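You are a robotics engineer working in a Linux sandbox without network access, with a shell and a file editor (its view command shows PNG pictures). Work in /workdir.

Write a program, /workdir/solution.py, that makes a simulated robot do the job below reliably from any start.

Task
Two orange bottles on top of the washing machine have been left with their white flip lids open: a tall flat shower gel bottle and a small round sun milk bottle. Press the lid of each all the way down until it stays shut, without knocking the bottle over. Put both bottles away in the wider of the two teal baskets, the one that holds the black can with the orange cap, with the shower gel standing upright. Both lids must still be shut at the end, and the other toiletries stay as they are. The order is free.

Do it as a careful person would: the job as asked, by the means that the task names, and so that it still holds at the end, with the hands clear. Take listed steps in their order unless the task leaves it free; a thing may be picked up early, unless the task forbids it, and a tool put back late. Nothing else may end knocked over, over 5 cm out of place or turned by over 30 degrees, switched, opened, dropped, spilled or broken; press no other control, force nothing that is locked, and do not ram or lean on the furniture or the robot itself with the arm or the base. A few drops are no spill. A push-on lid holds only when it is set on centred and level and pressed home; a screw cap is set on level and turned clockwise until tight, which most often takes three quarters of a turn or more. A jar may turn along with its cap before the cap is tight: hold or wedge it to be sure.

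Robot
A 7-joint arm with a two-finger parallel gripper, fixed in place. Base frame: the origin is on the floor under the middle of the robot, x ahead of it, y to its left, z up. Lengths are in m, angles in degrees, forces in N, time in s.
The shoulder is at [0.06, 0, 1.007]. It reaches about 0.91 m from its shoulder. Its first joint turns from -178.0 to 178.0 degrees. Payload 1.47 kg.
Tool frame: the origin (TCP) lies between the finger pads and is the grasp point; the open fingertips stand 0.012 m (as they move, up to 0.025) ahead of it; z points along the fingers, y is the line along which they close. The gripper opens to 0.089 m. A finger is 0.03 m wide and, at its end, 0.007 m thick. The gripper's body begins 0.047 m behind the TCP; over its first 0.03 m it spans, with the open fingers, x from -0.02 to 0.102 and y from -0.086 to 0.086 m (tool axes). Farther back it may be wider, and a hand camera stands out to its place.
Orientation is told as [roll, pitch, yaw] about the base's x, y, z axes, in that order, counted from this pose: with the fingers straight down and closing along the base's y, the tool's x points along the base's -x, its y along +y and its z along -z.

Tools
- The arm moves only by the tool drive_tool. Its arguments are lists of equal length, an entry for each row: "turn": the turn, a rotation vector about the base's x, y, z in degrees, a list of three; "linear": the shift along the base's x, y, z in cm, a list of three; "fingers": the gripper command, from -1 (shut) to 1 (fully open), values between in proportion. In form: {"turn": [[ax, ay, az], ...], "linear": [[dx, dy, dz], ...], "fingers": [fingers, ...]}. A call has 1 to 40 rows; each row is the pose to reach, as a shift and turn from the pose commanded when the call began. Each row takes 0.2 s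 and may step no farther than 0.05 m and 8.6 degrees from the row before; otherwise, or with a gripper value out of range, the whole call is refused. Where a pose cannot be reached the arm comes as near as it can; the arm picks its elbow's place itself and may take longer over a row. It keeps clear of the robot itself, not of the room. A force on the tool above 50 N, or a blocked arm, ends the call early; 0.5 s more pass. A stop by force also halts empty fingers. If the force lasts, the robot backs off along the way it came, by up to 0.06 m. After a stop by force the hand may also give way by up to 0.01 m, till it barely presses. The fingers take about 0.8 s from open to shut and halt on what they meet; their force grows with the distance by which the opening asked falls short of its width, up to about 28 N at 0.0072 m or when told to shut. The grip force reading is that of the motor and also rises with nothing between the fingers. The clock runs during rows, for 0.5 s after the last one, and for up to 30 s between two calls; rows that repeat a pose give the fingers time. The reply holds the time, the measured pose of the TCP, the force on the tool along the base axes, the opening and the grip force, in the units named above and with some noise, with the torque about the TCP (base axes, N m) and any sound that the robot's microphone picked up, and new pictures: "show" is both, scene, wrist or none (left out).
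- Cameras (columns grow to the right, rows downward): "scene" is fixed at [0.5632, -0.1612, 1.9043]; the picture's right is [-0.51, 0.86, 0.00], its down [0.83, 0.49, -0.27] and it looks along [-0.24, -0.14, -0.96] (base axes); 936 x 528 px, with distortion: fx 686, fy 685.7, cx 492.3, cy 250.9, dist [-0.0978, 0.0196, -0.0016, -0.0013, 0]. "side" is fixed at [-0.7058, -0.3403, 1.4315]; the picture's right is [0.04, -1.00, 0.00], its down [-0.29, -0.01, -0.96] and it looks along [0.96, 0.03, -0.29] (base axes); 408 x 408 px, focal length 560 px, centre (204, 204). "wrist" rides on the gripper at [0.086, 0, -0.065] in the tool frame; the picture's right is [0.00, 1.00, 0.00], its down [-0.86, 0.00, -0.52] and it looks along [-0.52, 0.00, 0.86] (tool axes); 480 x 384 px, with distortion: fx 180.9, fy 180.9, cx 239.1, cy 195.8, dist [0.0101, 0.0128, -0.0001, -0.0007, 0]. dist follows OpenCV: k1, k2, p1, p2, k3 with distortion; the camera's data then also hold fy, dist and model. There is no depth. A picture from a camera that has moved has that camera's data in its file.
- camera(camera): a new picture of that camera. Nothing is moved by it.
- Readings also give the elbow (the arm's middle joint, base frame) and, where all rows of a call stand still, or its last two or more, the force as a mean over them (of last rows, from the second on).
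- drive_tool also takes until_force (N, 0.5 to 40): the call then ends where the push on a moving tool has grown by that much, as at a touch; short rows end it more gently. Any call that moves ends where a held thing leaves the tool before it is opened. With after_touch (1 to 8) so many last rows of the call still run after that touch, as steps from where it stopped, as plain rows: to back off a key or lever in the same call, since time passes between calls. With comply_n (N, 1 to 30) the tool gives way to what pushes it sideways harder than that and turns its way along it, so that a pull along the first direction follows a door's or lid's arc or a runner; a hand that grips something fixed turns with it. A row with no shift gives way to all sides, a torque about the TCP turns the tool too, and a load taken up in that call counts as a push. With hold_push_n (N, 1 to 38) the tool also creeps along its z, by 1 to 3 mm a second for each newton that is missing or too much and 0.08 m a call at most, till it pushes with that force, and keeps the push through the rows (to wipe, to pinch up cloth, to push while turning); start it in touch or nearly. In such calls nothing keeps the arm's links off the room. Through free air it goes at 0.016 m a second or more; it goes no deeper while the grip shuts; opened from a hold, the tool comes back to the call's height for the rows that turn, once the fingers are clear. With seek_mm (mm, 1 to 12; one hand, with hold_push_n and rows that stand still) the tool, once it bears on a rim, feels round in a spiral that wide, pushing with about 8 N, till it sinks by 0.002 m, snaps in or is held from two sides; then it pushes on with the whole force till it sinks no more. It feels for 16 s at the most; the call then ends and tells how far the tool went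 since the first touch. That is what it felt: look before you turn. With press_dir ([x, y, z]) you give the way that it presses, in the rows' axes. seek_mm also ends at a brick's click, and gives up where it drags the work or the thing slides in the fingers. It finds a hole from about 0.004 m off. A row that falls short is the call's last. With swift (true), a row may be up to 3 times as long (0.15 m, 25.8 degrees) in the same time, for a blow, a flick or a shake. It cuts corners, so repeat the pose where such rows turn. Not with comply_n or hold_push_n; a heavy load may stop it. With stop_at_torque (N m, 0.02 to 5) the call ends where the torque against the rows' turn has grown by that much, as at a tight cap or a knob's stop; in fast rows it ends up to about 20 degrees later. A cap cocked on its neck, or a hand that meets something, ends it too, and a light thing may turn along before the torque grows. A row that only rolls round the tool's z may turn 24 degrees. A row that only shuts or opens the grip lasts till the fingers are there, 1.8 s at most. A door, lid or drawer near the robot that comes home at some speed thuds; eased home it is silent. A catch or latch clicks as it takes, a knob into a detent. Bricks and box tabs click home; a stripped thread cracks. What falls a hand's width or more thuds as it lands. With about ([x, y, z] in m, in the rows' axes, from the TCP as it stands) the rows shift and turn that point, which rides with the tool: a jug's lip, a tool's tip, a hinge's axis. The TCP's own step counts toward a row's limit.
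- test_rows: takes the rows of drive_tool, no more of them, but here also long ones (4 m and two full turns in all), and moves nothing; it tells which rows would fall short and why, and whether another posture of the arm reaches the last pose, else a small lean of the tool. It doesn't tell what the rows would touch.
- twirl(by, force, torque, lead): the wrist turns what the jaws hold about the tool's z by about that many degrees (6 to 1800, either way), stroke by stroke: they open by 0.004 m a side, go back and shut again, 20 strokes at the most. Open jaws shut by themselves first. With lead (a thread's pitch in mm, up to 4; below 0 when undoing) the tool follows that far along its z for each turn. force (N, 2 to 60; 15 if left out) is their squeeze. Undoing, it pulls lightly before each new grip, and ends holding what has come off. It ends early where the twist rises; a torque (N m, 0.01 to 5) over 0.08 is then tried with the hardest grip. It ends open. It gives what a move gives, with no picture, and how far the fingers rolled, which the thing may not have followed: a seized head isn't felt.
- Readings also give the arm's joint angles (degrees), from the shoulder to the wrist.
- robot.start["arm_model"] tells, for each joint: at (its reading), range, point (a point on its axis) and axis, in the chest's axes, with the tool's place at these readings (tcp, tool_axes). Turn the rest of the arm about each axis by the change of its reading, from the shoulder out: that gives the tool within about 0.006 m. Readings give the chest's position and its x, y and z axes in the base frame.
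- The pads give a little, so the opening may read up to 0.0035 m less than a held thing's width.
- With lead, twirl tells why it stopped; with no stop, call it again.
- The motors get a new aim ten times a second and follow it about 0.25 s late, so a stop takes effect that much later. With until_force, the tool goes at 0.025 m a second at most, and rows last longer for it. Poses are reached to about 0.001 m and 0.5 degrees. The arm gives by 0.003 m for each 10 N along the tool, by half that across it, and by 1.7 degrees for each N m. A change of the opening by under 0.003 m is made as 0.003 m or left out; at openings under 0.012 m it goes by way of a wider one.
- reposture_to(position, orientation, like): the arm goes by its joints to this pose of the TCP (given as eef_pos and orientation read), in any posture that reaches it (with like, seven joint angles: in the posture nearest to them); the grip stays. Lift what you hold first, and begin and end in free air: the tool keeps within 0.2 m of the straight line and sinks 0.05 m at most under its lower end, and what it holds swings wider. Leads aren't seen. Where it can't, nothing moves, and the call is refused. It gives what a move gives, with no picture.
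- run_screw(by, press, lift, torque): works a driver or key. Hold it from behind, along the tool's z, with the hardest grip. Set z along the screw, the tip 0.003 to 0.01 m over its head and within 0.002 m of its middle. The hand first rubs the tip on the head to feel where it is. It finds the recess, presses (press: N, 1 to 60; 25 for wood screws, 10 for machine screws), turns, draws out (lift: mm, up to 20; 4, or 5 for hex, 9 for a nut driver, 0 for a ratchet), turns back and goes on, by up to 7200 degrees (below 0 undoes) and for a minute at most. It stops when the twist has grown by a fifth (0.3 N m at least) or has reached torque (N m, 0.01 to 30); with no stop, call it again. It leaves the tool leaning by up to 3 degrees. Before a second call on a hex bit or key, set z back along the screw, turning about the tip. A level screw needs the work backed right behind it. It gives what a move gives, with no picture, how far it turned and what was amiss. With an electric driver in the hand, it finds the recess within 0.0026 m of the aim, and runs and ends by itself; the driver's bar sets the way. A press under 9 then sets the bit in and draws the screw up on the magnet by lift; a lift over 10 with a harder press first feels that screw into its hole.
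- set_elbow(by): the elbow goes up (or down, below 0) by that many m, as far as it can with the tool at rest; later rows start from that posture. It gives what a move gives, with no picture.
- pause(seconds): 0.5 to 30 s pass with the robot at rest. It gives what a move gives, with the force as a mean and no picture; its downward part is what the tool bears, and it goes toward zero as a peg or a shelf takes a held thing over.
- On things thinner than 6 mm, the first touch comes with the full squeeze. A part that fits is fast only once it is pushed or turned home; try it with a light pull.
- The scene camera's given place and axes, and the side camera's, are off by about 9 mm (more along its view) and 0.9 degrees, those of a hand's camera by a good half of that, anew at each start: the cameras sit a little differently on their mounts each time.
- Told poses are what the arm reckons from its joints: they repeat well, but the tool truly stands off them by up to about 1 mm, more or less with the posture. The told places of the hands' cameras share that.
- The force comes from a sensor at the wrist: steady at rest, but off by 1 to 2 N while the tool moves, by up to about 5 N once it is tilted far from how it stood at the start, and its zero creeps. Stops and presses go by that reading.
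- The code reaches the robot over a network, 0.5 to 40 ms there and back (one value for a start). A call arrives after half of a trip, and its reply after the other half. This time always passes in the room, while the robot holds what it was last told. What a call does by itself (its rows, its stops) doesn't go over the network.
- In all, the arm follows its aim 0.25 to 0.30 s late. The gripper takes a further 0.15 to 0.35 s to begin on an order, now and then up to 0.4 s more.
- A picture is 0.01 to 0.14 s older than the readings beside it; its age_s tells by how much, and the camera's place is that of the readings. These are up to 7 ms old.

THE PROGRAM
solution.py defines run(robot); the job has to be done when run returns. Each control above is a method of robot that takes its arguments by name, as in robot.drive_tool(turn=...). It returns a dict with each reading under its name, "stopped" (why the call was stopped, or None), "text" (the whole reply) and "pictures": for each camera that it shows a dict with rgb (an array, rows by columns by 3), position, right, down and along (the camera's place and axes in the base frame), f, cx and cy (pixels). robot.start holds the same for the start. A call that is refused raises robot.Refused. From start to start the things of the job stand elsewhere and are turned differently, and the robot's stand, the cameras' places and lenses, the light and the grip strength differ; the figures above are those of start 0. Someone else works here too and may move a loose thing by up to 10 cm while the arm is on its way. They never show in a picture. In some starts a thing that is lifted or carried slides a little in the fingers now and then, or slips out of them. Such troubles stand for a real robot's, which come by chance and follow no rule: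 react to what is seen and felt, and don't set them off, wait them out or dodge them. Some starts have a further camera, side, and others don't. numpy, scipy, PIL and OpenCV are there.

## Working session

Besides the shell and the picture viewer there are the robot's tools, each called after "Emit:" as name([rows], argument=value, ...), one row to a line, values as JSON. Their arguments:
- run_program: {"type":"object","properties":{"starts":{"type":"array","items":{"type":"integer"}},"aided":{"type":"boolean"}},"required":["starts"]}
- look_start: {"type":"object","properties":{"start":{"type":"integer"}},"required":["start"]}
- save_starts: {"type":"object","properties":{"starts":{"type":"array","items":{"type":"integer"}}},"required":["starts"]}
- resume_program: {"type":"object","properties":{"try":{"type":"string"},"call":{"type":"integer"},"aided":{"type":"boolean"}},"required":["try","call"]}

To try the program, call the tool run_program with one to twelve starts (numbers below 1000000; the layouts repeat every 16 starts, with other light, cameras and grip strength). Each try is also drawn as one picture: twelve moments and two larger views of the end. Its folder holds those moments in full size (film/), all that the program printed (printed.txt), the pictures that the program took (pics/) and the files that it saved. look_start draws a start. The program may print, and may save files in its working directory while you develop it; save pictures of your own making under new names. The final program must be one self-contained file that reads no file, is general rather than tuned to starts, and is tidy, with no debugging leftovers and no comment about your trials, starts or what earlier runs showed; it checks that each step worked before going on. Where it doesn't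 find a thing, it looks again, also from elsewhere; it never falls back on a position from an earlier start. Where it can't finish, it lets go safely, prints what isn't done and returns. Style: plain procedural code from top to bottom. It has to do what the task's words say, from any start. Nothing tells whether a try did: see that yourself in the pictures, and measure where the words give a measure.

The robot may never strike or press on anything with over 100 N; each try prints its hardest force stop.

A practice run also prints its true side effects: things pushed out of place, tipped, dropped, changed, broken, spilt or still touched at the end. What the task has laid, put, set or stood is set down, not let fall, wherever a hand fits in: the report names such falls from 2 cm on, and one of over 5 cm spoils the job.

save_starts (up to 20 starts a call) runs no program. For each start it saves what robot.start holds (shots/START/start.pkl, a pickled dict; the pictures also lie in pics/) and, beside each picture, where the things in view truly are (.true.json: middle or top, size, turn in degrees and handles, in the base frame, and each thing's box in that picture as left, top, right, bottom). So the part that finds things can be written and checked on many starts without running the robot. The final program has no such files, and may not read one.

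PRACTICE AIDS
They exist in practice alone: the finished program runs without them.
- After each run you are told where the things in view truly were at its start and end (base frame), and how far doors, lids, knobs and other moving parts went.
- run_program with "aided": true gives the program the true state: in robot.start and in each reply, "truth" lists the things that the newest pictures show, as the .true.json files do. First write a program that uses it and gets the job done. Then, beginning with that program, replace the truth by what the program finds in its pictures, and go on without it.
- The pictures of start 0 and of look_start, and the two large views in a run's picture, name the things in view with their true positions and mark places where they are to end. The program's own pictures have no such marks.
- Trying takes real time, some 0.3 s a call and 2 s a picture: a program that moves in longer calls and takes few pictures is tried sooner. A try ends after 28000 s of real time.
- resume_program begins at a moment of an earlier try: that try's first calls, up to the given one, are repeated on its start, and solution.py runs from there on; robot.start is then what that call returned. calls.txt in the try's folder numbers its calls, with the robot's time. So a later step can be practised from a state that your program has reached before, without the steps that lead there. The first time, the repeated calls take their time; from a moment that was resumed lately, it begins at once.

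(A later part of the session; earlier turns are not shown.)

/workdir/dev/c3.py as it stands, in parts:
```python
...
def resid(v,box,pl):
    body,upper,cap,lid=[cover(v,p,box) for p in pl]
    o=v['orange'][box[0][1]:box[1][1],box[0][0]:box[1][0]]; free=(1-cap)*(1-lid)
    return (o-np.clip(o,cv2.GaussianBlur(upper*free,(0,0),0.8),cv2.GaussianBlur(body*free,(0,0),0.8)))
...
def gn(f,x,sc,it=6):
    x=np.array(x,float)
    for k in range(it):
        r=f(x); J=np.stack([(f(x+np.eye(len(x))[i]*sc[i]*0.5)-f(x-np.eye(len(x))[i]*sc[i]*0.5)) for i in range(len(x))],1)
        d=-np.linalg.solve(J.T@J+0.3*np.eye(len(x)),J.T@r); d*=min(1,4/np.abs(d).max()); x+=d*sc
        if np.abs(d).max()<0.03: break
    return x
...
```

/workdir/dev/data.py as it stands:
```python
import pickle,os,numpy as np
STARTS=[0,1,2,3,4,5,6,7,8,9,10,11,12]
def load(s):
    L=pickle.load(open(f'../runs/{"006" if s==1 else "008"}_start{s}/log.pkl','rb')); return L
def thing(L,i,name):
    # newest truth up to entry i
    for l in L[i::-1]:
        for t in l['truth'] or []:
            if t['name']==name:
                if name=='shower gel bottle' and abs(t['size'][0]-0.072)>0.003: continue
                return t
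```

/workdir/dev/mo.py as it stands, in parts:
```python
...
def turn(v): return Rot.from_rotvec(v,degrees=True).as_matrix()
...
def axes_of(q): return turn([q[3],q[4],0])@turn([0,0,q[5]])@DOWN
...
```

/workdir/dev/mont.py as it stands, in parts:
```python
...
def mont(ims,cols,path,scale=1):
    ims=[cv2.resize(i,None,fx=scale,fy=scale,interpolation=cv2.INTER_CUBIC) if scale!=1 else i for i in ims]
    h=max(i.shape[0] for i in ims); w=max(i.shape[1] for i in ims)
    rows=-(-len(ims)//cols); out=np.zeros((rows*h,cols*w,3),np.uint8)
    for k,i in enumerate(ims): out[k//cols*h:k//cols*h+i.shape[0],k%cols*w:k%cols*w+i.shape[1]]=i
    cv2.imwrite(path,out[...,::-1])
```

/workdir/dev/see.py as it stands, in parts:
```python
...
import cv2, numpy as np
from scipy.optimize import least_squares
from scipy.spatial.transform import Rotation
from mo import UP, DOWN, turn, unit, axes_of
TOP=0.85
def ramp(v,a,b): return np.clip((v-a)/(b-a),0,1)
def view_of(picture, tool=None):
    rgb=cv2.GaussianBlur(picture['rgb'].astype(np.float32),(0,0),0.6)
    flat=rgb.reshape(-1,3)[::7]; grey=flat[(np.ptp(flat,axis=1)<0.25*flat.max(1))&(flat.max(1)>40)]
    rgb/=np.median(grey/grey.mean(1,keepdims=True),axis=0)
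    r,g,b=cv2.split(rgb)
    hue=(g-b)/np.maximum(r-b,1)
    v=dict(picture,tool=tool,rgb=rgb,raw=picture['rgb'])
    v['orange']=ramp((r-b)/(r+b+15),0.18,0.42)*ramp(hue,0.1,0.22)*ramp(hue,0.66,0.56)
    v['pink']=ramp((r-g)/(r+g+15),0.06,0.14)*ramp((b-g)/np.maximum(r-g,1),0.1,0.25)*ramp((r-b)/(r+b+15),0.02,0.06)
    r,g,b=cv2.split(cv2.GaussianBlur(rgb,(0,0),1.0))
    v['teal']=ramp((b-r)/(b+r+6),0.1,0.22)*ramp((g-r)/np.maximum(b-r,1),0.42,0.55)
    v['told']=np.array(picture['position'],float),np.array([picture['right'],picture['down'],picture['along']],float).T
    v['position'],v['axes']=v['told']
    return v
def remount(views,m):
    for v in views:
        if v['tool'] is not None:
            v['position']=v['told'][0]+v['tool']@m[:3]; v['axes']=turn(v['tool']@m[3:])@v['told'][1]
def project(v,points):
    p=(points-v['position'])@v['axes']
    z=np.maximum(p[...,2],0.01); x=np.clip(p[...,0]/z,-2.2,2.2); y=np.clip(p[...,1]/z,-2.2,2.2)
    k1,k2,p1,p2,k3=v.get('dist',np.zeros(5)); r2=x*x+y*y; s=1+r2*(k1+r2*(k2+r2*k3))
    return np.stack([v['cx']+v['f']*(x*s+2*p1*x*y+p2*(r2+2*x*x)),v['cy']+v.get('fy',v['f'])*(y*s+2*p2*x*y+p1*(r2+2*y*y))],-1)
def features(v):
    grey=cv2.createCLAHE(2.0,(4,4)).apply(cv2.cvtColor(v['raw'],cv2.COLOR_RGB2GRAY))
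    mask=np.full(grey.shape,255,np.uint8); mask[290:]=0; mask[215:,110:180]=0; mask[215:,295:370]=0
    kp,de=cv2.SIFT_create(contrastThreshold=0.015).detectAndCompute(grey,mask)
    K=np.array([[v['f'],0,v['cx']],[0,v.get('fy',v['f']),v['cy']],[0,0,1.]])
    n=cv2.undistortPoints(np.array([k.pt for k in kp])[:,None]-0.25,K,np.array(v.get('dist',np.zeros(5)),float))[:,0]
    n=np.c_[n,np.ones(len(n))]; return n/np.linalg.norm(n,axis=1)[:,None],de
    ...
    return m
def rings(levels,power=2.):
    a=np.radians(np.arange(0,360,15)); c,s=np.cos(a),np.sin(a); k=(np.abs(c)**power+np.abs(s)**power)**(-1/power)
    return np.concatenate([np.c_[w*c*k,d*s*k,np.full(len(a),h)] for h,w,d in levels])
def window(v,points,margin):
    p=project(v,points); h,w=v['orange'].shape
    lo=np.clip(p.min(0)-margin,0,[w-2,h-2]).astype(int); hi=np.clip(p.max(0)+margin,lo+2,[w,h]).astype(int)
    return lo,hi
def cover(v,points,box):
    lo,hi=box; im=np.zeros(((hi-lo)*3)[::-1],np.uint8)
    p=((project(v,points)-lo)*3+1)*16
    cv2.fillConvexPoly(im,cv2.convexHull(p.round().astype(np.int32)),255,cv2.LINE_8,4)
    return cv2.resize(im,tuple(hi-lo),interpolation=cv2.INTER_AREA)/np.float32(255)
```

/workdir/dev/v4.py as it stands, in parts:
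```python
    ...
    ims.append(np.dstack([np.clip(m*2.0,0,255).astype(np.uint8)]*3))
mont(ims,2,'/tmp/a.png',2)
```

```bash
cd /workdir/dev; cat > c5.py <<'E'
from data import *; from see import *
Ms=pickle.load(open('Msift.pkl','rb'))
def fingertips(views,mode):
    G=np.array([v['rgb'].mean(2) for v in views])
    bright=[G.max(0),G.mean(0),np.sqrt((G**2).mean(0))][mode]
    bright=cv2.resize(bright,None,fx=4,fy=4,interpolation=cv2.INTER_CUBIC); v=views[0]; found=[]
    for side in(-1,1):
        col,row=(project(v,v['tcp']+v['tool']@[0,side*0.045,0.0])*4).astype(int)
        near=bright[row-160:row+100,col-130:col+130]
        level=np.sqrt(np.percentile(near,12)*np.percentile(near,65))
        dark=cv2.morphologyEx((near<level).astype(np.uint8),cv2.MORPH_OPEN,np.ones((17,17),np.uint8))
        n,lab=cv2.connectedComponents(dark)
        r,c=np.nonzero(lab==np.bincount(lab.ravel())[1:].argmax()+1)
        found+=[(col-130+(c.max()+0.5 if side<0 else c.min()-0.5)-1.5)/4,(row-160+r.min()-2)/4]
    return np.array(found)
def pred(v,x):
    p=project(v,v['tcp']+np.array([[x[0],-0.0444,0.011],[x[1],-0.048,0.011],[x[0],0.0444,0.011],[x[1],0.048,0.011]])@v['tool'].T)
    return np.array([p[0,0],p[1,1],p[2,0],p[3,1]])
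O={}
for s in STARTS:
    L=load(s); O[s]=[]
    for l in L:
        if l['tag'] in('gel_orbit','gel_basket'):
            v=view_of(l['pic'],axes_of(l['q'])); v['tcp']=l['q'][:3]; O[s].append(v)
for mode in range(3):
  for sub in(slice(0,12),slice(0,5),slice(6,12)):
    F={s:fingertips(O[s][sub],mode) for s in STARTS}
    for s in STARTS: remount(O[s],Ms[s])
    r=least_squares(lambda x:np.concatenate([pred(O[s][0],x)-F[s] for s in STARTS]),[-0.013,0.013],loss='cauchy')
    print(mode,sub,r.x.round(4),np.abs(r.fun).reshape(-1,4).max(1).round(1))
    for s in STARTS: remount(O[s],np.zeros(6))
E
time python c5.py
```

```text
0 slice(0, 12, None) [-0.008   0.0138] [5.1 1.3 0.9 1.2 3.  1.8 1.3 1.3 1.8 2.  2.2 5.7 2.1]
0 slice(0, 5, None) [-0.0081  0.014 ] [5.3 1.1 0.7 1.4 2.5 1.5 1.5 0.9 1.5 1.9 2.4 5.5 2.3]
0 slice(6, 12, None) [-0.0074  0.0139] [5.7 9.3 1.  1.1 3.5 2.2 0.6 1.2 1.4 6.6 2.2 5.5 1.2]
1 slice(0, 12, None) [-0.0081  0.0138] [5.1 1.2 1.1 1.2 2.7 1.7 1.  1.1 1.2 1.7 2.1 5.7 2.1]
1 slice(0, 5, None) [-0.0085  0.0139] [5.1 1.  0.9 1.5 2.6 1.6 1.4 0.8 1.2 1.6 2.3 5.8 2.1]
1 slice(6, 12, None) [-0.0074  0.014 ] [5.8 9.2 0.8 1.1 3.4 2.2 1.  1.2 1.  6.6 1.9 5.7 1.3]
2 slice(0, 12, None) [-0.0083  0.0139] [5.2 1.2 0.9 1.3 2.9 1.7 1.1 1.2 1.4 1.9 2.1 5.8 2.2]
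2 slice(0, 5, None) [-0.0082  0.014 ] [5.3 1.1 0.9 1.6 2.5 1.7 1.3 0.9 1.3 1.9 2.4 5.5 2.3]
2 slice(6, 12, None) [-0.0076  0.014 ] [5.8 9.2 0.9 1.2 3.4 2.1 0.9 1.2 1.3 6.7 2.1 5.8 1.3]
real	0m8.468s
user	0m6.896s
sys	0m1.261s
```

```bash
cd /workdir/dev; cat >> see.py <<'E'
def sample(image,pixels):
    p=pixels.reshape(-1,2); return ndimage.map_coordinates(image,[p[:,1],p[:,0]],order=1,mode='nearest').reshape(pixels.shape[:-1])
def grid(*spans): return np.stack(np.meshgrid(*spans,indexing='ij'),-1).reshape(-1,len(spans))
E
sed -i 's/^from scipy.optimize/from scipy import ndimage\nfrom scipy.optimize/' see.py
cat > c6.py <<'E'
from data import *; from see import *; from mont import mont
Ms=pickle.load(open('Msift.pkl','rb'))
def edges(g):
    e=[(g[0],y,0.011,1,0,1) for y in(0.046,0.0475,0.049)]+[(x,0.0444,g[1],0,-1,0) for x in(0.008,0.002,-0.004)]+[(g[2],0.0444,z,-1,-1,0) for z in(0.002,-0.006,-0.014)]+[(0.015,g[3],z,0,1,0) for z in(0.008,0.005)]
    e=np.array(e); return np.r_[e,e*[1,-1,1,1,-1,1]]
def fingers(views,g,m):
    v=views[0]; remount([v],np.r_[0,0,0,m[3:]]); bright=np.log(np.mean([w['rgb'].mean(2) for w in views],axis=0)+5)
    e=edges(g); best=np.zeros(3)
    for step,n in((0.0015,14),(0.0003,6)):
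        c=best+grid(*[np.arange(-n,n+1)*step]*3)
        def at(s): return sample(bright,project(v,v['tcp']+(e[:,:3]+s*e[:,3:]-c[:,None])@v['tool'].T))
        d=0.0005+step/2; sc=np.minimum(at(d)-at(-d),0.8).mean(1); best=c[sc.argmax()]
    return best,sc.max()
O={}
for s in STARTS:
    L=load(s); O[s]=[]
    for l in L:
        if l['tag'] in('gel_orbit','gel_basket'):
            v=view_of(l['pic'],axes_of(l['q'])); v['tcp']=l['q'][:3]; O[s].append(v)
g0=[0.0145,0.012,-0.015,0.0514]
for g in (g0,):
  for sub in(slice(0,12),slice(0,3),slice(6,12)):
    R=[fingers(O[s][sub],g,Ms[s]) for s in STARTS]; d=np.array([r[0]-Ms[s][:3] for r,s in zip(R,STARTS)])*1000
    print(g,sub,d.mean(0).round(1),d.std(0).round(1),np.round([r[1] for r in R],2)); print(d.T.round(1))
ims=[]
for s,r in list(zip(STARTS,R))[:6]:
    v=O[s][6]; remount([v],np.r_[r[0],Ms[s][3:]]); im=cv2.resize(np.clip(np.mean([w['rgb'] for w in O[s]],axis=0)*2,0,255).astype(np.uint8),None,fx=4,fy=4,interpolation=cv2.INTER_CUBIC)
    for p in project(v,v['tcp']+edges(g0)[:,:3]@v['tool'].T): cv2.circle(im,tuple((p*4+1.5).round().astype(int).tolist()),2,(255,0,0),-1)
    ims.append(im[860:1340,450:800])
mont(ims,6,'/tmp/a.png')
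E
time python c6.py
```

```text
[0.0145, 0.012, -0.015, 0.0514] slice(0, 12, None) [-1.2 -0.   1.8] [0.8 0.6 1.8] [0.63 0.64 0.78 0.76 0.76 0.71 0.72 0.75 0.72 0.6  0.65 0.78 0.73]
[[-1.1 -1.  -2.1 -1.1 -0.5 -0.5 -1.  -1.1 -0.3 -0.3 -1.4 -3.1 -1.8]
 [-0.1  0.1  0.1  0.2  0.4 -0.8  0.5  0.4 -0.4 -0.8  1.1 -1.5  0.2]
 [ 2.2  1.1  2.9  2.4 -1.1  0.5  2.   1.9  0.8  0.7  1.5  7.2  1.4]]
[0.0145, 0.012, -0.015, 0.0514] slice(0, 3, None) [-1.2 -0.1  1.7] [0.8 0.7 1.8] [0.5  0.56 0.69 0.62 0.64 0.62 0.53 0.63 0.58 0.44 0.51 0.7  0.59]
[[-0.8 -1.  -2.1 -1.4 -0.8 -0.5 -1.  -1.1 -0.6 -0.3 -1.4 -3.1 -2.1]
 [-0.4  0.1  0.1  0.2  0.4 -0.8  0.5  0.4 -0.4 -0.8  1.1 -1.5  0.2]
 [ 1.6  1.1  2.6  2.7 -1.4  0.2  2.   1.9  0.8  0.7  1.5  6.9  1.1]]
[0.0145, 0.012, -0.015, 0.0514] slice(6, 12, None) [-0.9 -0.1  1.9] [0.7 0.3 1.7] [0.67 0.68 0.8  0.79 0.76 0.72 0.76 0.76 0.76 0.74 0.7  0.79 0.74]
[[-1.4 -0.4 -1.5 -0.8 -0.5 -0.2 -0.4 -0.5 -0.9 -0.3 -0.5 -3.1 -0.9]
 [-0.4  0.1  0.4 -0.1 -0.5  0.1 -0.4  0.1 -0.1 -0.5  0.2 -0.6  0.2]
 [ 1.9  1.4  2.6  3.  -0.5  0.5  2.3  1.9  0.5  0.7  1.8  6.6  1.4]]
real	0m10.823s
user	0m8.540s
sys	0m1.736s
```

View /tmp/a.png

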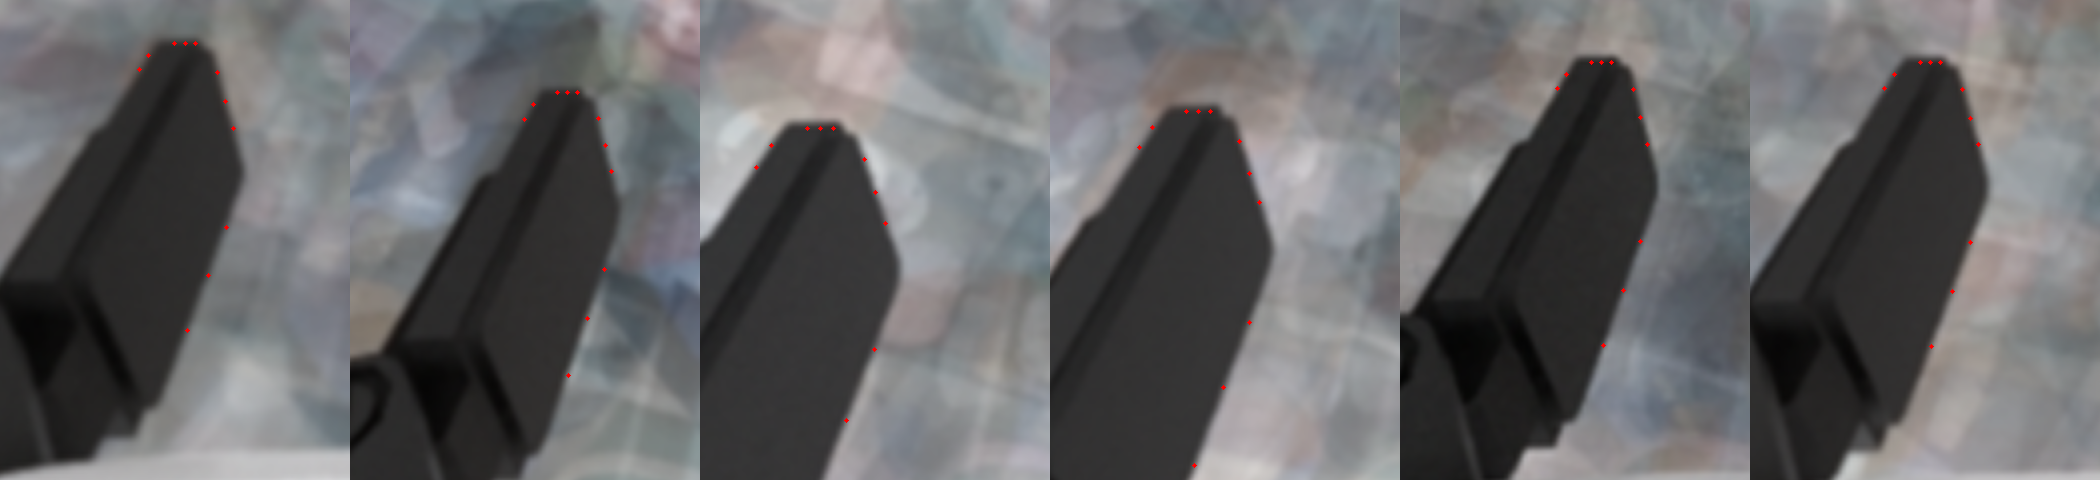

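```bash
cd /workdir/dev; cat >> see.py <<'E'
FINGER_EDGE=np.array([(0.015,y,0.0114,1,0,1) for y in(0.0465,0.048,0.0495)]+[(x,0.045,0.012,0,-1,0) for x in(0.008,0.002,-0.004)]+[(-0.015,0.045,z,-1,-1,0) for z in(0.002,-0.006,-0.014)]+[(0.015,0.0518,z,0,1,0) for z in(0.008,0.005)])
def mount_shift(views):
    v=dict(views[0]); v['position'],v['axes']=v['told']; bright=np.log(np.mean([w['rgb'].mean(2) for w in views],axis=0)+5)
    e=np.r_[FINGER_EDGE,FINGER_EDGE*[1,-1,1,1,-1,1]]; best=np.zeros(3)
    for step,n in((0.0015,15),(0.0003,6)):
        c=best+grid(*[np.arange(-n,n+1)*step]*3)
        def at(s): return sample(bright,project(v,v['tcp']+(e[:,:3]+s*e[:,3:]-c[:,None])@v['tool'].T))
        d=0.0005+step/2; sc=np.minimum(at(d)-at(-d),0.8).mean(1); best=c[sc.argmax()]
    return best
E
cat > c7.py <<'E'
from data import *; from see import *; from mont import mont
from c3 import gn,resid
Ms=pickle.load(open('Msift.pkl','rb'))
NAMES={'gel':'shower gel bottle','small':'travel bottle'}
def parts(kind,P):
    if kind=='gel':
        lv=[(0,0.035,0.0175),(0.01,0.036,0.0185),(P[0],P[1],P[2]),(P[3],P[4],P[5]),(P[6],P[7],P[8])]
        body=rings(lv,P[9]); upper=rings(lv[2:],P[9])
        cap=rings([(P[6],P[10],P[11]),(0.162,P[10],P[11])],P[12]); lid=rings([(0,P[10],P[11]),(P[13],P[10],P[11])],P[12]); H=0.163
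    else:
        lv=[(0,0.018,0.018),(0.006,0.019,0.019),(P[0],P[1],P[1]),(P[2],P[3],P[3]),(P[4],P[5],P[5])]
        body=rings(lv); upper=rings(lv[2:]); cap=rings([(P[4],P[6],P[6]),(0.082,P[6],P[6])]); lid=rings([(0,P[6],P[6]),(P[7],P[6],P[6])]); H=0.083
    return body,upper,cap,lid,H
def placed(kind,P,x,y,yaw,angle):
    body,upper,cap,lid,H=parts(kind,P)
    lid=(lid+[0,-0.012,0])@turn([-angle,0,0]).T+[0,0.012,H]
    R=turn([0,0,yaw]); return [p@R.T+[x,y,TOP] for p in(body,upper,cap,lid)]
P={'gel':np.array([0.112,0.036,0.0185,0.13,0.031,0.0155,0.144,0.022,0.012,2.4,0.022,0.012,2.4,0.0115]),'small':np.array([0.05,0.019,0.06,0.017,0.068,0.012,0.012,0.0115])}
obs={'gel':[],'small':[]}; d=[]
for s in STARTS:
    L=load(s); V=[]; O=[]
    for i,l in enumerate(L):
        if l['cam']=='wrist' and l['tag'] in('gel_orbit','gel_pre','gel_basket','small_orbit','small_pre','gel_pregrasp','small_pregrasp'):
            v=view_of(l['pic'],axes_of(l['q'])); v['tcp']=l['q'][:3]; V.append(v); k,tag=l['tag'].split('_')
            if l['tag'] in('gel_orbit','gel_basket'): O.append(v)
            if tag in('orbit','pre','pregrasp') and (tag!='orbit' or (i+s)%2):
                t=thing(L,i,NAMES[k]); pose=(*t['centre'][:2],t['yaw'],0 if tag=='pregrasp' else 100)
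                if t['tilt']==0 and abs(t['foot_top_z'][0]-0.85)<0.002: obs[k].append([v,window(v,placed(k,P[k],*pose)[0],6),pose])
    t=mount_shift(O); w=Ms[s][3:]; c=np.array([0.0865,0,-0.064])+t-[0,0,0.005]; m=np.r_[t+turn(w)@c-c,w]; d.append((m-Ms[s])[:3]*1000); remount(V,m)
print(np.median(d,0).round(1),np.std(d,0).round(1))
ims=[]
for k in P:
    P[k]=gn(lambda p:np.concatenate([resid(v,b,placed(k,p,*pose)).ravel() for v,b,pose in obs[k]]),P[k],np.where(P[k]>1,0.2,1e-3),8); print(k,P[k].round(4).tolist())
    for v,b,p in obs[k][::3][:20]:
        r=resid(v,b,placed(k,P[k],*p)); c=v['raw'][b[0][1]:b[1][1],b[0][0]:b[1][0]].astype(float)*0.5
        c[...,1]+=np.maximum(r,0)*255; c[...,2]+=np.maximum(-r,0)*255; ims.append(cv2.resize(np.clip(c,0,255).astype(np.uint8),None,fx=2,fy=2))
mont(ims,10,'/tmp/a.png')
E
time python c7.py
```

```text
[-0.   0.2  0.9] [0.8 0.8 1.9]
gel [0.1142, 0.0316, 0.0155, 0.1311, 0.0284, 0.0136, 0.1465, 0.0226, 0.0122, 2.7107, 0.0232, 0.013, 2.5081, 0.012]
small [0.053, 0.0161, 0.0598, 0.013, 0.0666, 0.0106, 0.0128, 0.0117]
real	0m25.849s
user	0m25.056s
sys	0m1.471s
```

View /tmp/a.png

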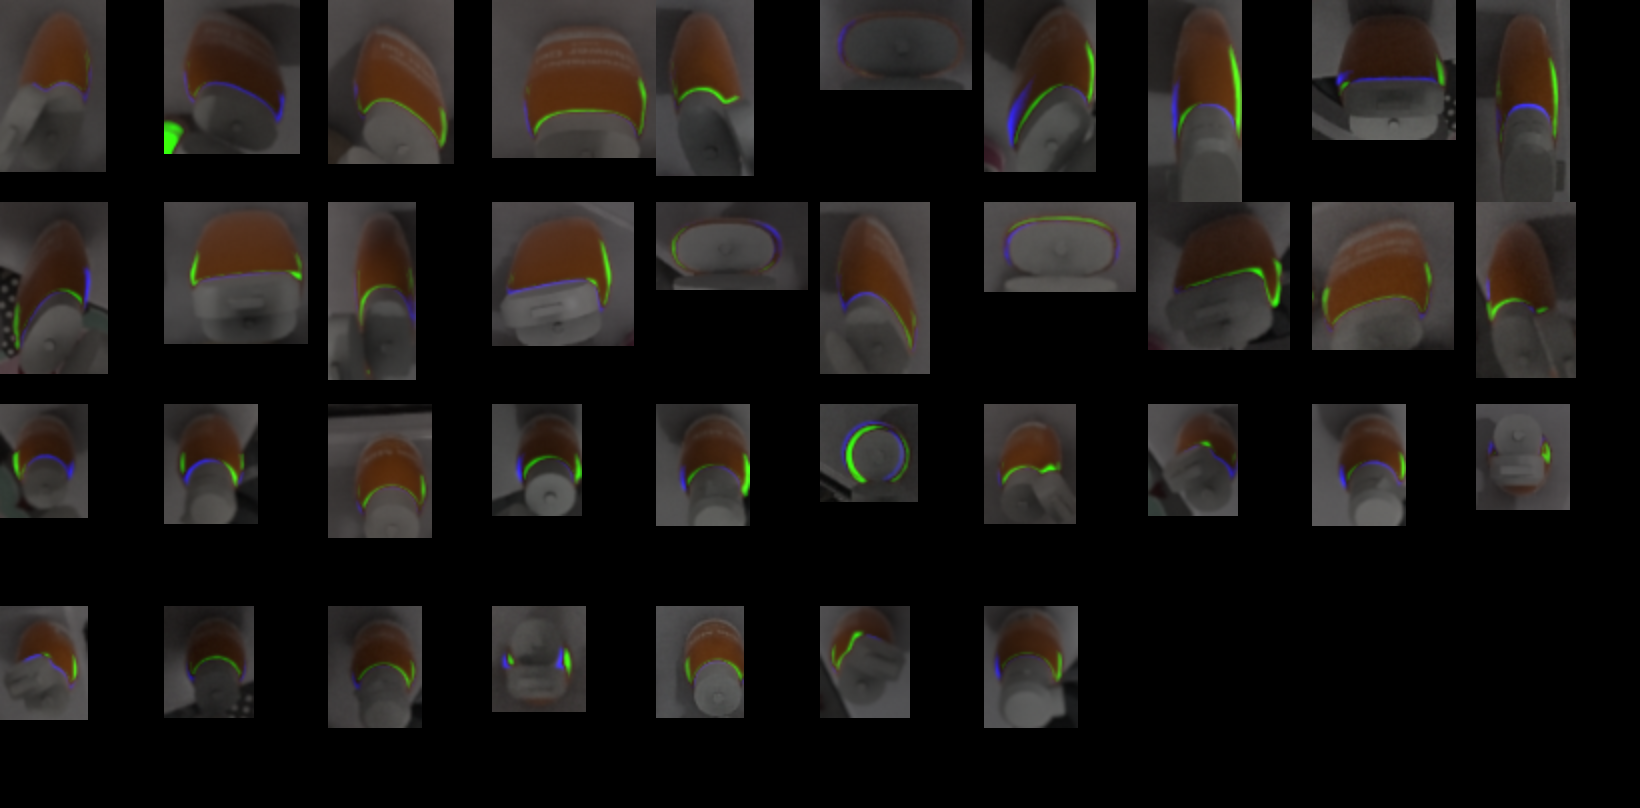

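```bash
cd /workdir/dev; python - <<'E'
s=open('see.py').read()
a=s.index('def features'); b=s.index('def rings')
s=s[:a]+s[b:]
s=s.replace("""    v['orange']=ramp((r-b)/(r+b+15),0.18,0.42)*ramp(hue,0.1,0.22)*ramp(hue,0.66,0.56)
""","""    pure=ramp((r-b)/(r+b+15),0.25,0.45)*ramp(hue,0.1,0.22)*ramp(hue,0.66,0.56)
    near=np.ones((5,5),np.uint8)
    v['orange']=ramp((r-b)/(cv2.dilate(r-b,near).clip(10)),0.2,0.8)*cv2.dilate(pure,near) if MODE[0] else ramp((r-b)/(r+b+15),0.18,0.42)*ramp(hue,0.1,0.22)*ramp(hue,0.66,0.56)
""").replace("TOP=0.85","TOP=0.85; MODE=[1]")
open('see.py','w').write(s)
E
sed -i 's/^from data import \*; from see import \*; from mont import mont$/from data import *; from see import *; from mont import mont/' c7.py; time python c7.py
```

```text
[-0.   0.2  0.9] [0.8 0.8 1.9]
gel [0.1086, 0.033, 0.0167, 0.1343, 0.0285, 0.0138, 0.1478, 0.0223, 0.0126, 2.6392, 0.0232, 0.0131, 2.4463, 0.0114]
small [0.0491, 0.0171, 0.0583, 0.0145, 0.0674, 0.0121, 0.0125, 0.0115]
real	0m25.494s
user	0m25.510s
sys	0m1.179s
```

View /tmp/a.png

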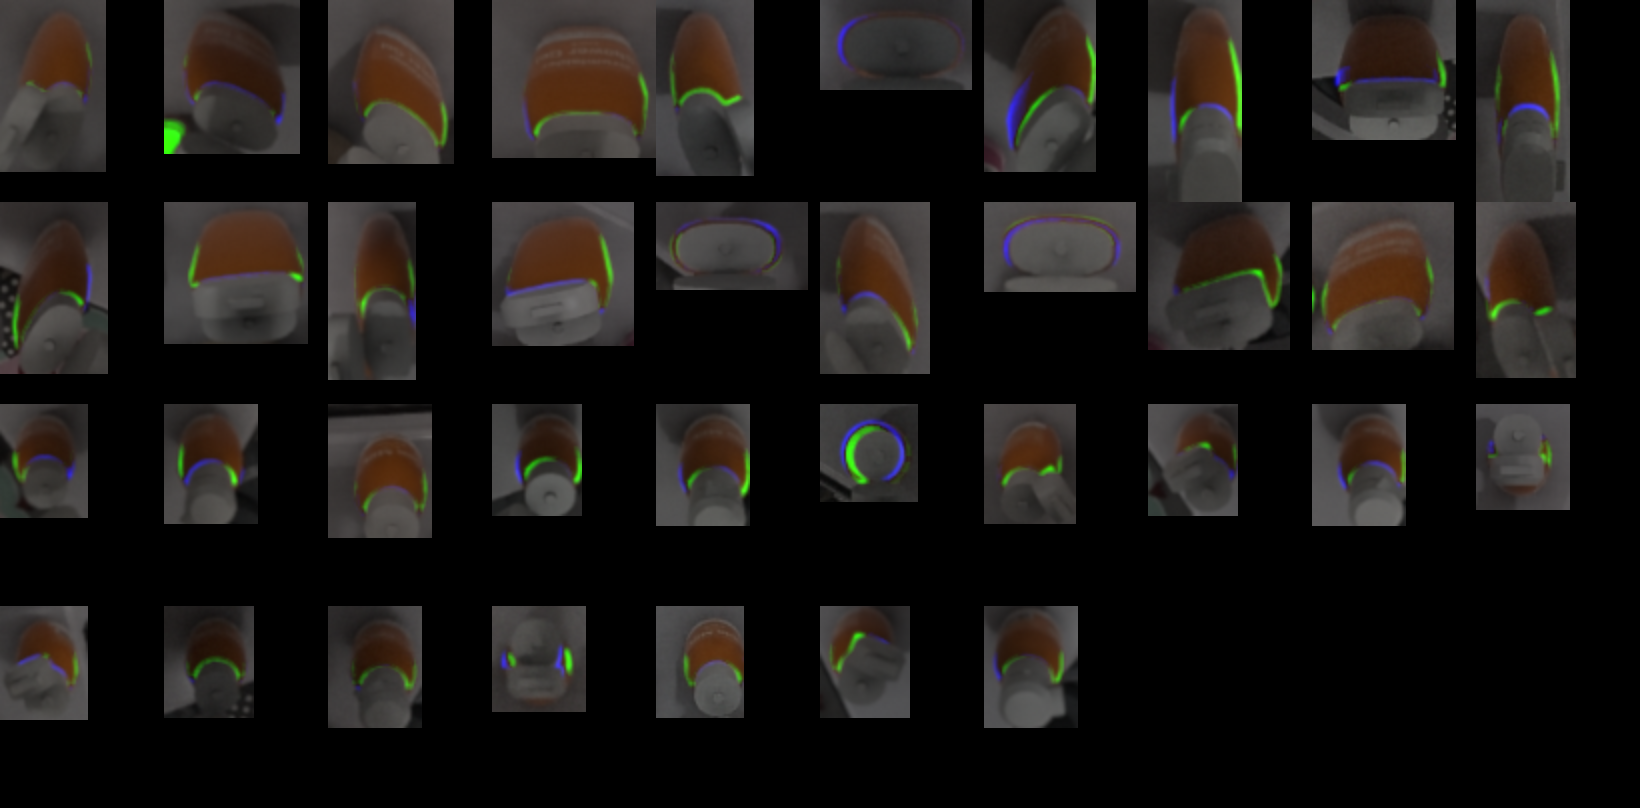

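```bash
cd /workdir/dev; cat >> see.py <<'E'
GEL=dict(name='shower gel',power=2.6,body=[(0,0.035,0.0175),(0.01,0.036,0.0185),(0.085,0.036,0.0185),(0.11,0.0335,0.017),(0.134,0.0288,0.014),(0.147,0.0223,0.0125)],plain=3,cap=(0.023,0.0128),hinge=0.163)
MILK=dict(name='sun milk',power=2.,body=[(0,0.018,0.018),(0.005,0.019,0.019),(0.04,0.019,0.019),(0.049,0.0175,0.0175),(0.058,0.015,0.015),(0.0672,0.012,0.012)],plain=3,cap=(0.0125,0.0125),hinge=0.083)
def shape(kind,lid_angle):
    key=('shape',lid_angle)
    if key not in kind:
        w,d=kind['cap']; n=kind['power']
        lid=(rings([(0,w,d),(0.0115,w,d)],n)-[0,0.012,0])@turn([-lid_angle,0,0]).T+[0,0.012,kind['hinge']]
        kind[key]=[rings(kind['body'],n),rings(kind['body'][kind['plain']:],n),rings([(kind['body'][-1][0],w,d),(kind['hinge']-0.001,w,d)],n),lid]
    return kind[key]
def frame(b):
    R=turn([0,0,b['yaw']])
    if not b.get('lying'): return np.array([b['x'],b['y'],b.get('z',TOP)]),R
    R=R@turn([-90,0,0]); return np.array([b['x'],b['y'],b.get('z',TOP)+b['kind']['body'][1][2]])-R[:,2]*b['kind']['hinge']/2,R
def parts(b):
    o,R=frame(b); return [p@R.T+o for p in shape(b['kind'],b['lid'])]
def expected(v,box,P):
    body,plain,cap,lid=[cover(v,p,box) for p in P]; free=(1-cap)*(1-lid)
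    return v['orange'][box[0][1]:box[1][1],box[0][0]:box[1][0]],cv2.GaussianBlur(plain*free,(0,0),0.8),cv2.GaussianBlur(body*free,(0,0),0.8)
def misfit(views,boxes,b):
    P=parts(b); out=[]
    for v,box in zip(views,boxes):
        seen,least,most=expected(v,box,P); out.append((seen-np.clip(seen,least,most)).ravel())
    return np.concatenate(out)
def match(views,b):
    P=parts(b); s=[]
    for v in views:
        seen,least,most=expected(v,window(v,P[0],4),P); want=0.35*least+0.65*most
        s.append(2*(want*seen).sum()/((want*want+seen*seen).sum()+10))
    return np.mean(s)
def settle(f,x,steps,rounds=8):
    x=np.array(x,float)
    for _ in range(rounds):
        J=np.stack([f(x+d/2)-f(x-d/2) for d in np.diag(steps)],1)
        d=-np.linalg.solve(J.T@J+0.5*np.eye(len(x)),J.T@f(x)); x+=d*steps*min(1,5/max(np.abs(d).max(),1e-9))
        if np.abs(d).max()<0.05: break
    return x
def refine(views,b):
    keys=('x','y','yaw') if b['kind'] is GEL or b.get('lying') else ('x','y')
    boxes=[window(v,parts(b)[0],8) for v in views]
    x=settle(lambda x:misfit(views,boxes,dict(b,**dict(zip(keys,x)))),[b[k] for k in keys],np.array([0.001,0.001,2.])[:len(keys)])
    return dict(b,**dict(zip(keys,x)))
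def edge_support(v,points):
    hull=cv2.convexHull(project(v,points).astype(np.float32))[:,0]; hull=np.r_[hull,hull[:1]]
    s=np.r_[0,np.cumsum(np.linalg.norm(np.diff(hull,axis=0),axis=1))]; t=np.linspace(0,s[-1],48,endpoint=False)
    p=np.c_[np.interp(t,s,hull[:,0]),np.interp(t,s,hull[:,1])]
    along=np.roll(p,-1,0)-np.roll(p,1,0); along/=np.linalg.norm(along,axis=1)[:,None]+1e-9; across=along[:,::-1]*[1,-1]
    a,b,c,d=sample(v['grey'],p+1.1*np.array([across,-across,along,-along])[:,:]) 
    return np.mean(np.tanh((np.abs(a-b)-np.abs(c-d))/0.06))
def lid_scores(views,b,yaws,w=0.0):
    boxes=[window(v,parts(b)[0],3) for v in views]; E=[];O=[]
    for y in yaws:
        c=dict(b,yaw=y); E.append(np.mean([edge_support(v,parts(c)[3]) for v in views])); r=misfit(views,boxes,c); O.append(r@r/len(views))
    return np.array(E),np.array(O)
E
sed -i "s/    v\['told'\]=/    v['grey']=np.log(rgb.mean(2)+10)\n    v['told']=/" see.py
cat > c8.py <<'E'
from data import *; from see import *; import see,time
def views_of(L,tag):
    out=[]
    for i,l in enumerate(L):
        if l['tag']==tag: v=view_of(l['pic'],axes_of(l['q'])); v['tcp']=l['q'][:3]; v['i']=i; out.append(v)
    return out
def truth(L,i,k):
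    t=thing(L,i,'shower gel bottle' if k is GEL else 'travel bottle'); return dict(kind=k,x=t['centre'][0],y=t['centre'][1],yaw=t['yaw'],lid=100)
def err(a,b): return [(a['x']-b['x'])*1000,(a['y']-b['y'])*1000,(a['yaw']-b['yaw']+180)%360-180]
if __name__=='__main__':
 for mode in(0,1):
  see.MODE[0]=mode; R={}
  for s in STARTS:
    L=load(s); O=views_of(L,'gel_orbit'); m=np.r_[mount_shift(O[:4]),0,0,0]
    for k,n in((GEL,'gel'),(MILK,'small')):
        V=O[::2] if k is GEL else views_of(L,'small_orbit')
        if not V or (s==2 and k is MILK): continue
        remount(V,m); T=truth(L,V[-1]['i'],k)
        b=refine(V,dict(T,x=T['x']+0.005,y=T['y']-0.004,yaw=T['yaw']+10*(k is GEL))); R.setdefault(n,[]).append(err(b,T)+[match(V,b)])
        for tag in('pre','pregrasp'):
            W=views_of(L,n+'_'+tag)[:1]
            if not W: continue
            remount(W,m); T=dict(truth(L,W[0]['i'],k),lid=100*(tag=='pre')); c=refine(W,T); R.setdefault(n+tag,[]).append(err(c,T)+[match(W,c)])
        if mode==0:
            yaws=np.arange(0,360,5.) if k is MILK else b['yaw']+np.array([0,180]); E,Q=lid_scores(V,b,yaws); T=truth(L,V[-1]['i'],k)
            far=np.abs((yaws-T['yaw']+180)%360-180)>30
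            print(s,n,'edge err',round((yaws[E.argmax()]-T['yaw']+180)%360-180),E[~far].max().round(2),E[far].max().round(2),'orange err',round((yaws[Q.argmin()]-T['yaw']+180)%360-180),Q[~far].min().round(0),Q[far].min().round(0))
  for n,r in R.items(): r=np.array(r); print(mode,n,'mean',r.mean(0).round(2),'sd',r.std(0).round(2),'max',np.abs(r).max(0).round(1)[:3],'minmatch',r[:,3].min().round(2))
E
time python c8.py
```

```text
0 gel edge err 3 0.46 0.03 orange err 3 51.0 183.0
0 small edge err -1 0.64 0.17 orange err 4 28.0 59.0
1 gel edge err 0 0.76 0.16 orange err 0 23.0 153.0
1 small edge err -2 0.41 0.25 orange err 3 11.0 36.0
2 gel edge err 2 0.48 -0.02 orange err 2 50.0 197.0
3 gel edge err -3 0.34 0.03 orange err -3 59.0 211.0
3 small edge err -2 0.33 0.15 orange err -2 42.0 50.0
4 gel edge err -1 0.56 0.13 orange err -1 24.0 173.0
4 small edge err -1 0.47 0.17 orange err -1 11.0 39.0
5 gel edge err 2 0.51 0.05 orange err 2 37.0 160.0
5 small edge err -2 0.53 0.16 orange err -2 19.0 37.0
6 gel edge err -2 0.39 -0.04 orange err -2 46.0 200.0
6 small edge err 4 0.48 0.21 orange err -6 39.0 49.0
7 gel edge err 2 0.54 0.06 orange err 2 40.0 162.0
7 small edge err -2 0.55 0.11 orange err 3 16.0 32.0
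8 gel edge err 2 0.31 0.02 orange err 2 80.0 236.0
8 small edge err 1 0.42 0.14 orange err 1 52.0 74.0
9 gel edge err -1 0.49 0.03 orange err -1 19.0 214.0
9 small edge err 1 0.38 0.17 orange err -4 13.0 33.0
10 gel edge err -1 0.6 0.1 orange err -1 21.0 187.0
10 small edge err 0 0.44 0.14 orange err -5 25.0 40.0
11 gel edge err 0 0.6 0.15 orange err 0 28.0 187.0
11 small edge err 1 0.54 0.11 orange err 1 12.0 43.0
12 gel edge err -2 0.57 0.17 orange err -2 27.0 235.0
12 small edge err -1 0.48 0.27 orange err -6 19.0 55.0
0 gel mean [-0.24 -0.27  0.2   0.9 ] sd [0.41 0.71 1.88 0.01] max [1.4 1.7 3.5] minmatch 0.87
0 gelpre mean [ 0.18 -0.43  0.43  0.67] sd [1.05 1.06 1.87 0.23] max [2.4 2.6 3.3] minmatch 0.22
0 gelpregrasp mean [-0.54 -0.5   1.74  0.93] sd [1.17 1.27 1.79 0.01] max [3.  2.1 5.2] minmatch 0.9
0 small mean [-0.28 -0.33  0.    0.85] sd [0.38 0.85 0.   0.02] max [0.9 2.1 0. ] minmatch 0.83
0 smallpre mean [-0.36 -0.47  0.    0.75] sd [0.46 1.44 0.   0.15] max [1.6 3.2 0. ] minmatch 0.41
0 smallpregrasp mean [-0.03 -1.06  0.    0.88] sd [0.88 1.31 0.   0.02] max [2.3 2.9 0. ] minmatch 0.85
1 gel mean [-0.31 -0.25  0.38  0.92] sd [0.39 0.7  1.68 0.01] max [1.3 1.6 2.9] minmatch 0.9
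1 gelpre mean [ 0.34 -0.28  0.51  0.66] sd [1.03 1.   3.01 0.3 ] max [1.9 2.2 9.2] minmatch 0.01
1 gelpregrasp mean [-0.67 -0.17  2.44  0.95] sd [1.12 1.19 1.78 0.  ] max [3.1 1.8 6.2] minmatch 0.94
1 small mean [-0.37 -0.23  0.    0.9 ] sd [0.39 0.82 0.   0.01] max [1.  2.1 0. ] minmatch 0.88
1 smallpre mean [-0.17 -0.55  0.    0.79] sd [0.57 1.27 0.   0.19] max [1.5 3.5 0. ] minmatch 0.23
1 smallpregrasp mean [-0.25 -0.47  0.    0.92] sd [0.91 1.32 0.   0.01] max [2.2 2.3 0. ] minmatch 0.9
real	0m22.158s
user	0m20.787s
sys	0m1.157s
```

```bash
cd /workdir/dev; cat > c9.py <<'E'
from c8 import *
from scipy.optimize import minimize
see.MODE[0]=0
def sharpen(views,b,idx):
    def f(d):
        P=parts(dict(b,x=b['x']+d[0]/1000,y=b['y']+d[1]/1000,yaw=b['yaw']+d[2]*3))
        return -np.mean([edge_support(v,P[i]) for v in views for i in idx])
    d=minimize(f,np.zeros(3),method='Nelder-Mead',options=dict(initial_simplex=np.r_[[np.full(3,-0.4)],np.eye(3)],xatol=0.1,fatol=0.002)).x
    return dict(b,x=b['x']+d[0]/1000,y=b['y']+d[1]/1000,yaw=b['yaw']+d[2]*3)
R={}
for s in STARTS:
    L=load(s); O=views_of(L,'gel_orbit'); m=np.r_[mount_shift(O[:4]),0,0,0]
    for k,n in((GEL,'gel'),(MILK,'small')):
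        V=O[::2] if k is GEL else views_of(L,'small_orbit')
        if not V or (s==2 and k is MILK): continue
        remount(V,m); T=truth(L,V[-1]['i'],k)
        b=refine(V,dict(T,yaw=T['yaw']+3)); R.setdefault(n,[]).append(err(b,T))
        R.setdefault(n+' grey',[]).append(err(sharpen(V,b,(2,3)),T))
        R.setdefault(n+' grey3',[]).append(err(sharpen(V,b,(0,2,3)),T))
        for v in V: v['grey']=np.log(v['rgb'][...,2]+20)
        R.setdefault(n+' blue',[]).append(err(sharpen(V,b,(2,3)),T))
        R.setdefault(n+' blue3',[]).append(err(sharpen(V,b,(0,2,3)),T))
        W=views_of(L,n+'_pregrasp')[:1]
        if W:
            remount(W,m); T=dict(truth(L,W[0]['i'],k),lid=0); c=refine(W,T); R.setdefault(n+' pg',[]).append(err(c,T))
            W[0]['grey']=np.log(W[0]['rgb'][...,2]+20); R.setdefault(n+' pg blue3',[]).append(err(sharpen(W,c,(0,2,3)),T))
for n,r in R.items(): r=np.array(r); print(n,'mean',r.mean(0).round(2),'sd',r.std(0).round(2),'max',np.abs(r).max(0).round(1))
E
time python c9.py
```

```text
gel mean [-0.27 -0.26 -0.2 ] sd [0.42 0.71 1.96] max [1.4 1.7 4. ]
gel grey mean [-0.67 -0.05  0.25] sd [0.57 0.8  1.5 ] max [1.7 1.7 3.7]
gel grey3 mean [-0.5  -0.12  0.09] sd [0.47 0.82 1.08] max [1.6 2.  2.1]
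gel blue mean [-0.59 -0.14 -0.35] sd [0.53 0.78 1.22] max [1.7 1.7 2.6]
gel blue3 mean [-0.63 -0.08 -0.06] sd [0.46 0.81 1.39] max [1.5 1.5 2.5]
gel pg mean [-0.54 -0.5   1.74] sd [1.17 1.27 1.79] max [3.  2.1 5.2]
gel pg blue3 mean [-0.46 -0.84  0.16] sd [1.94 2.33 3.25] max [3.4 6.2 7.8]
small mean [-0.31 -0.28  3.  ] sd [0.43 0.81 0.  ] max [1.2 2.  3. ]
small grey mean [-0.6  -0.24  0.3 ] sd [0.72 0.69 1.86] max [1.7 2.  4.6]
small grey3 mean [-0.5  -0.28  0.76] sd [0.72 0.75 2.16] max [1.7 2.1 5.8]
small blue mean [-0.31 -0.12  0.66] sd [0.75 0.77 2.48] max [1.2 2.  5.3]
small blue3 mean [-0.27 -0.19  1.08] sd [0.62 0.76 1.99] max [1.1 2.  4.9]
small pg mean [-0.03 -1.06  0.  ] sd [0.88 1.31 0.  ] max [2.3 2.9 0. ]
small pg blue3 mean [ 0.09 -2.42  1.59] sd [0.97 1.78 1.75] max [1.7 5.  4.1]
real	0m16.749s
user	0m15.823s
sys	0m0.800s
```

```bash
cd /workdir/dev; sed -i 's/MODE=\[1\]/MODE=[0]/' see.py; cat >> see.py <<'E'
CELL=0.004; XS=np.arange(-0.1,1.0,CELL); YS=np.arange(-1.0,1.0,CELL); PLANE=grid(XS,YS).reshape(len(XS),len(YS),2)
def in_sight(v,points):
    p=project(v,points); h,w=v['orange'].shape
    if v['tool'] is not None: h=project(v,v['tcp']+v['tool']@[0.015,0,0.012])[1]
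    return p,(p[...,0]>0)&(p[...,0]<w-1)&(p[...,1]>0)&(p[...,1]<h-1)&((points-v['position'])@v['axes'][:,2]>0.02)
def from_above(views,colour,z):
    points=np.dstack([PLANE,np.full(PLANE.shape[:2],z)]); total=count=0
    for v in views:
        p,ok=in_sight(v,points); total=total+ok*(2*sample(v[colour],p)-1); count=count+ok
    return (total/np.maximum(count,1)).astype(np.float32)
def outside(xy,size,yaw,corner=0.035):
    d=np.abs(xy@turn([0,0,yaw])[:2,:2])-np.array(size)/2+corner
    return np.linalg.norm(np.maximum(d,0),axis=-1)+np.minimum(d.max(-1),0)-corner
def find_rim(teal,size,yaws,allowed=True,corner=0.035):
    k=np.arange(-52,53)*CELL; xy=grid(k,k).reshape(len(k),len(k),2); best=dict(score=-1)
    for yaw in yaws:
        d=outside(xy,size,yaw,corner); inner=np.exp(-((d+0.007)/0.006)**2); outer=np.exp(-((d-0.007)/0.006)**2)
        s=cv2.filter2D(teal,-1,(inner/inner.sum()-outer/outer.sum())/2,borderType=cv2.BORDER_CONSTANT)*allowed
        if s.max()>best['score']:
            i,j=np.unravel_index(s.argmax(),s.shape); w=np.maximum(s[i-1:i+2,j-1:j+2]-s[i-1:i+2,j-1:j+2].min(),1e-9)**2
            best=dict(score=s.max(),xy=(PLANE[i-1:i+2,j-1:j+2]*w[...,None]).sum((0,1))/w.sum(),yaw=yaw,size=size)
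    return best
E
cat > c10.py <<'E'
from c8 import *; from mont import mont
ims=[];T={}
for s in (0,3,4,6,7,10):
    L=load(s); O=views_of(L,'gel_orbit'); m=np.r_[mount_shift(O[:4]),0,0,0]; B=views_of(L,'gel_basket'); remount(O+B,m)
    t=thing(L,B[0]['i'],'big teal basket'); S=[view_of(L[0]['pic'])]
    T[s]=(t,B,O,S)
for z in(0.966,0.972):
  A={s:from_above(T[s][1],'teal',z) for s in T}
  for size,c in(((0.26,0.24),0.035),((0.266,0.246),0.035),((0.266,0.246),0.045),((0.266,0.246),0.027),((0.272,0.252),0.035)):
    R=[find_rim(A[s],size,[4],corner=c) for s in T]; print(z,size,c,np.mean([r['score'] for r in R]).round(3),np.array([(r['xy']-T[s][0]['top'][:2])*1000 for r,s in zip(R,T)]).T.round(1).tolist())
for s in T:
    t,B,O,S=T[s]
    for V in(S,O,B): ims.append(np.dstack([((from_above(V,'teal',0.97)+1)*127).astype(np.uint8)[75:250,60:300]]*3))
mont(ims,6,'/tmp/a.png',1.3)
E
time python c10.py
```

```text
0.966 (0.26, 0.24) 0.035 0.387 [[0.3, 4.8, 1.2, -3.1, -1.1, -3.2], [0.3, -1.0, -4.4, -1.5, -3.4, 2.8]]
0.966 (0.266, 0.246) 0.035 0.593 [[0.7, -0.6, 0.9, -0.3, -0.6, -0.4], [-0.0, -0.3, -2.2, -1.2, -0.9, -0.5]]
0.966 (0.266, 0.246) 0.045 0.564 [[0.7, -0.7, 0.9, -0.5, -0.7, -0.7], [0.1, -0.1, -2.1, -0.6, -0.8, -0.0]]
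0.966 (0.266, 0.246) 0.027 0.594 [[0.7, -0.5, 0.9, -0.2, -0.6, -0.3], [-0.1, -0.3, -2.2, -1.3, -1.0, -0.8]]
0.966 (0.272, 0.252) 0.035 0.692 [[1.6, -0.7, 0.9, -0.2, -0.6, -0.2], [-0.1, -0.5, -1.9, -1.2, -0.7, -0.8]]
0.972 (0.26, 0.24) 0.035 0.6 [[1.5, -0.6, 1.1, -0.4, -0.5, -0.4], [0.1, -0.1, -1.9, -0.6, -0.8, -0.3]]
0.972 (0.266, 0.246) 0.035 0.698 [[1.6, -0.5, 1.1, -0.1, -0.5, -0.1], [-0.0, -0.4, -1.8, -0.6, -0.7, -0.7]]
0.972 (0.266, 0.246) 0.045 0.705 [[1.6, -0.6, 1.1, -0.3, -0.5, -0.4], [0.0, -0.3, -1.8, -0.5, -0.7, -0.5]]
0.972 (0.266, 0.246) 0.027 0.679 [[1.7, -0.5, 1.0, -0.0, -0.5, 0.0], [-0.1, -0.4, -1.7, -0.7, -0.7, -0.8]]
0.972 (0.272, 0.252) 0.035 0.648 [[1.9, -0.5, 1.1, 0.1, -0.5, 0.2], [-0.2, -0.6, -1.6, -0.7, -0.7, -1.0]]
real	0m6.915s
user	0m5.869s
sys	0m0.847s
```

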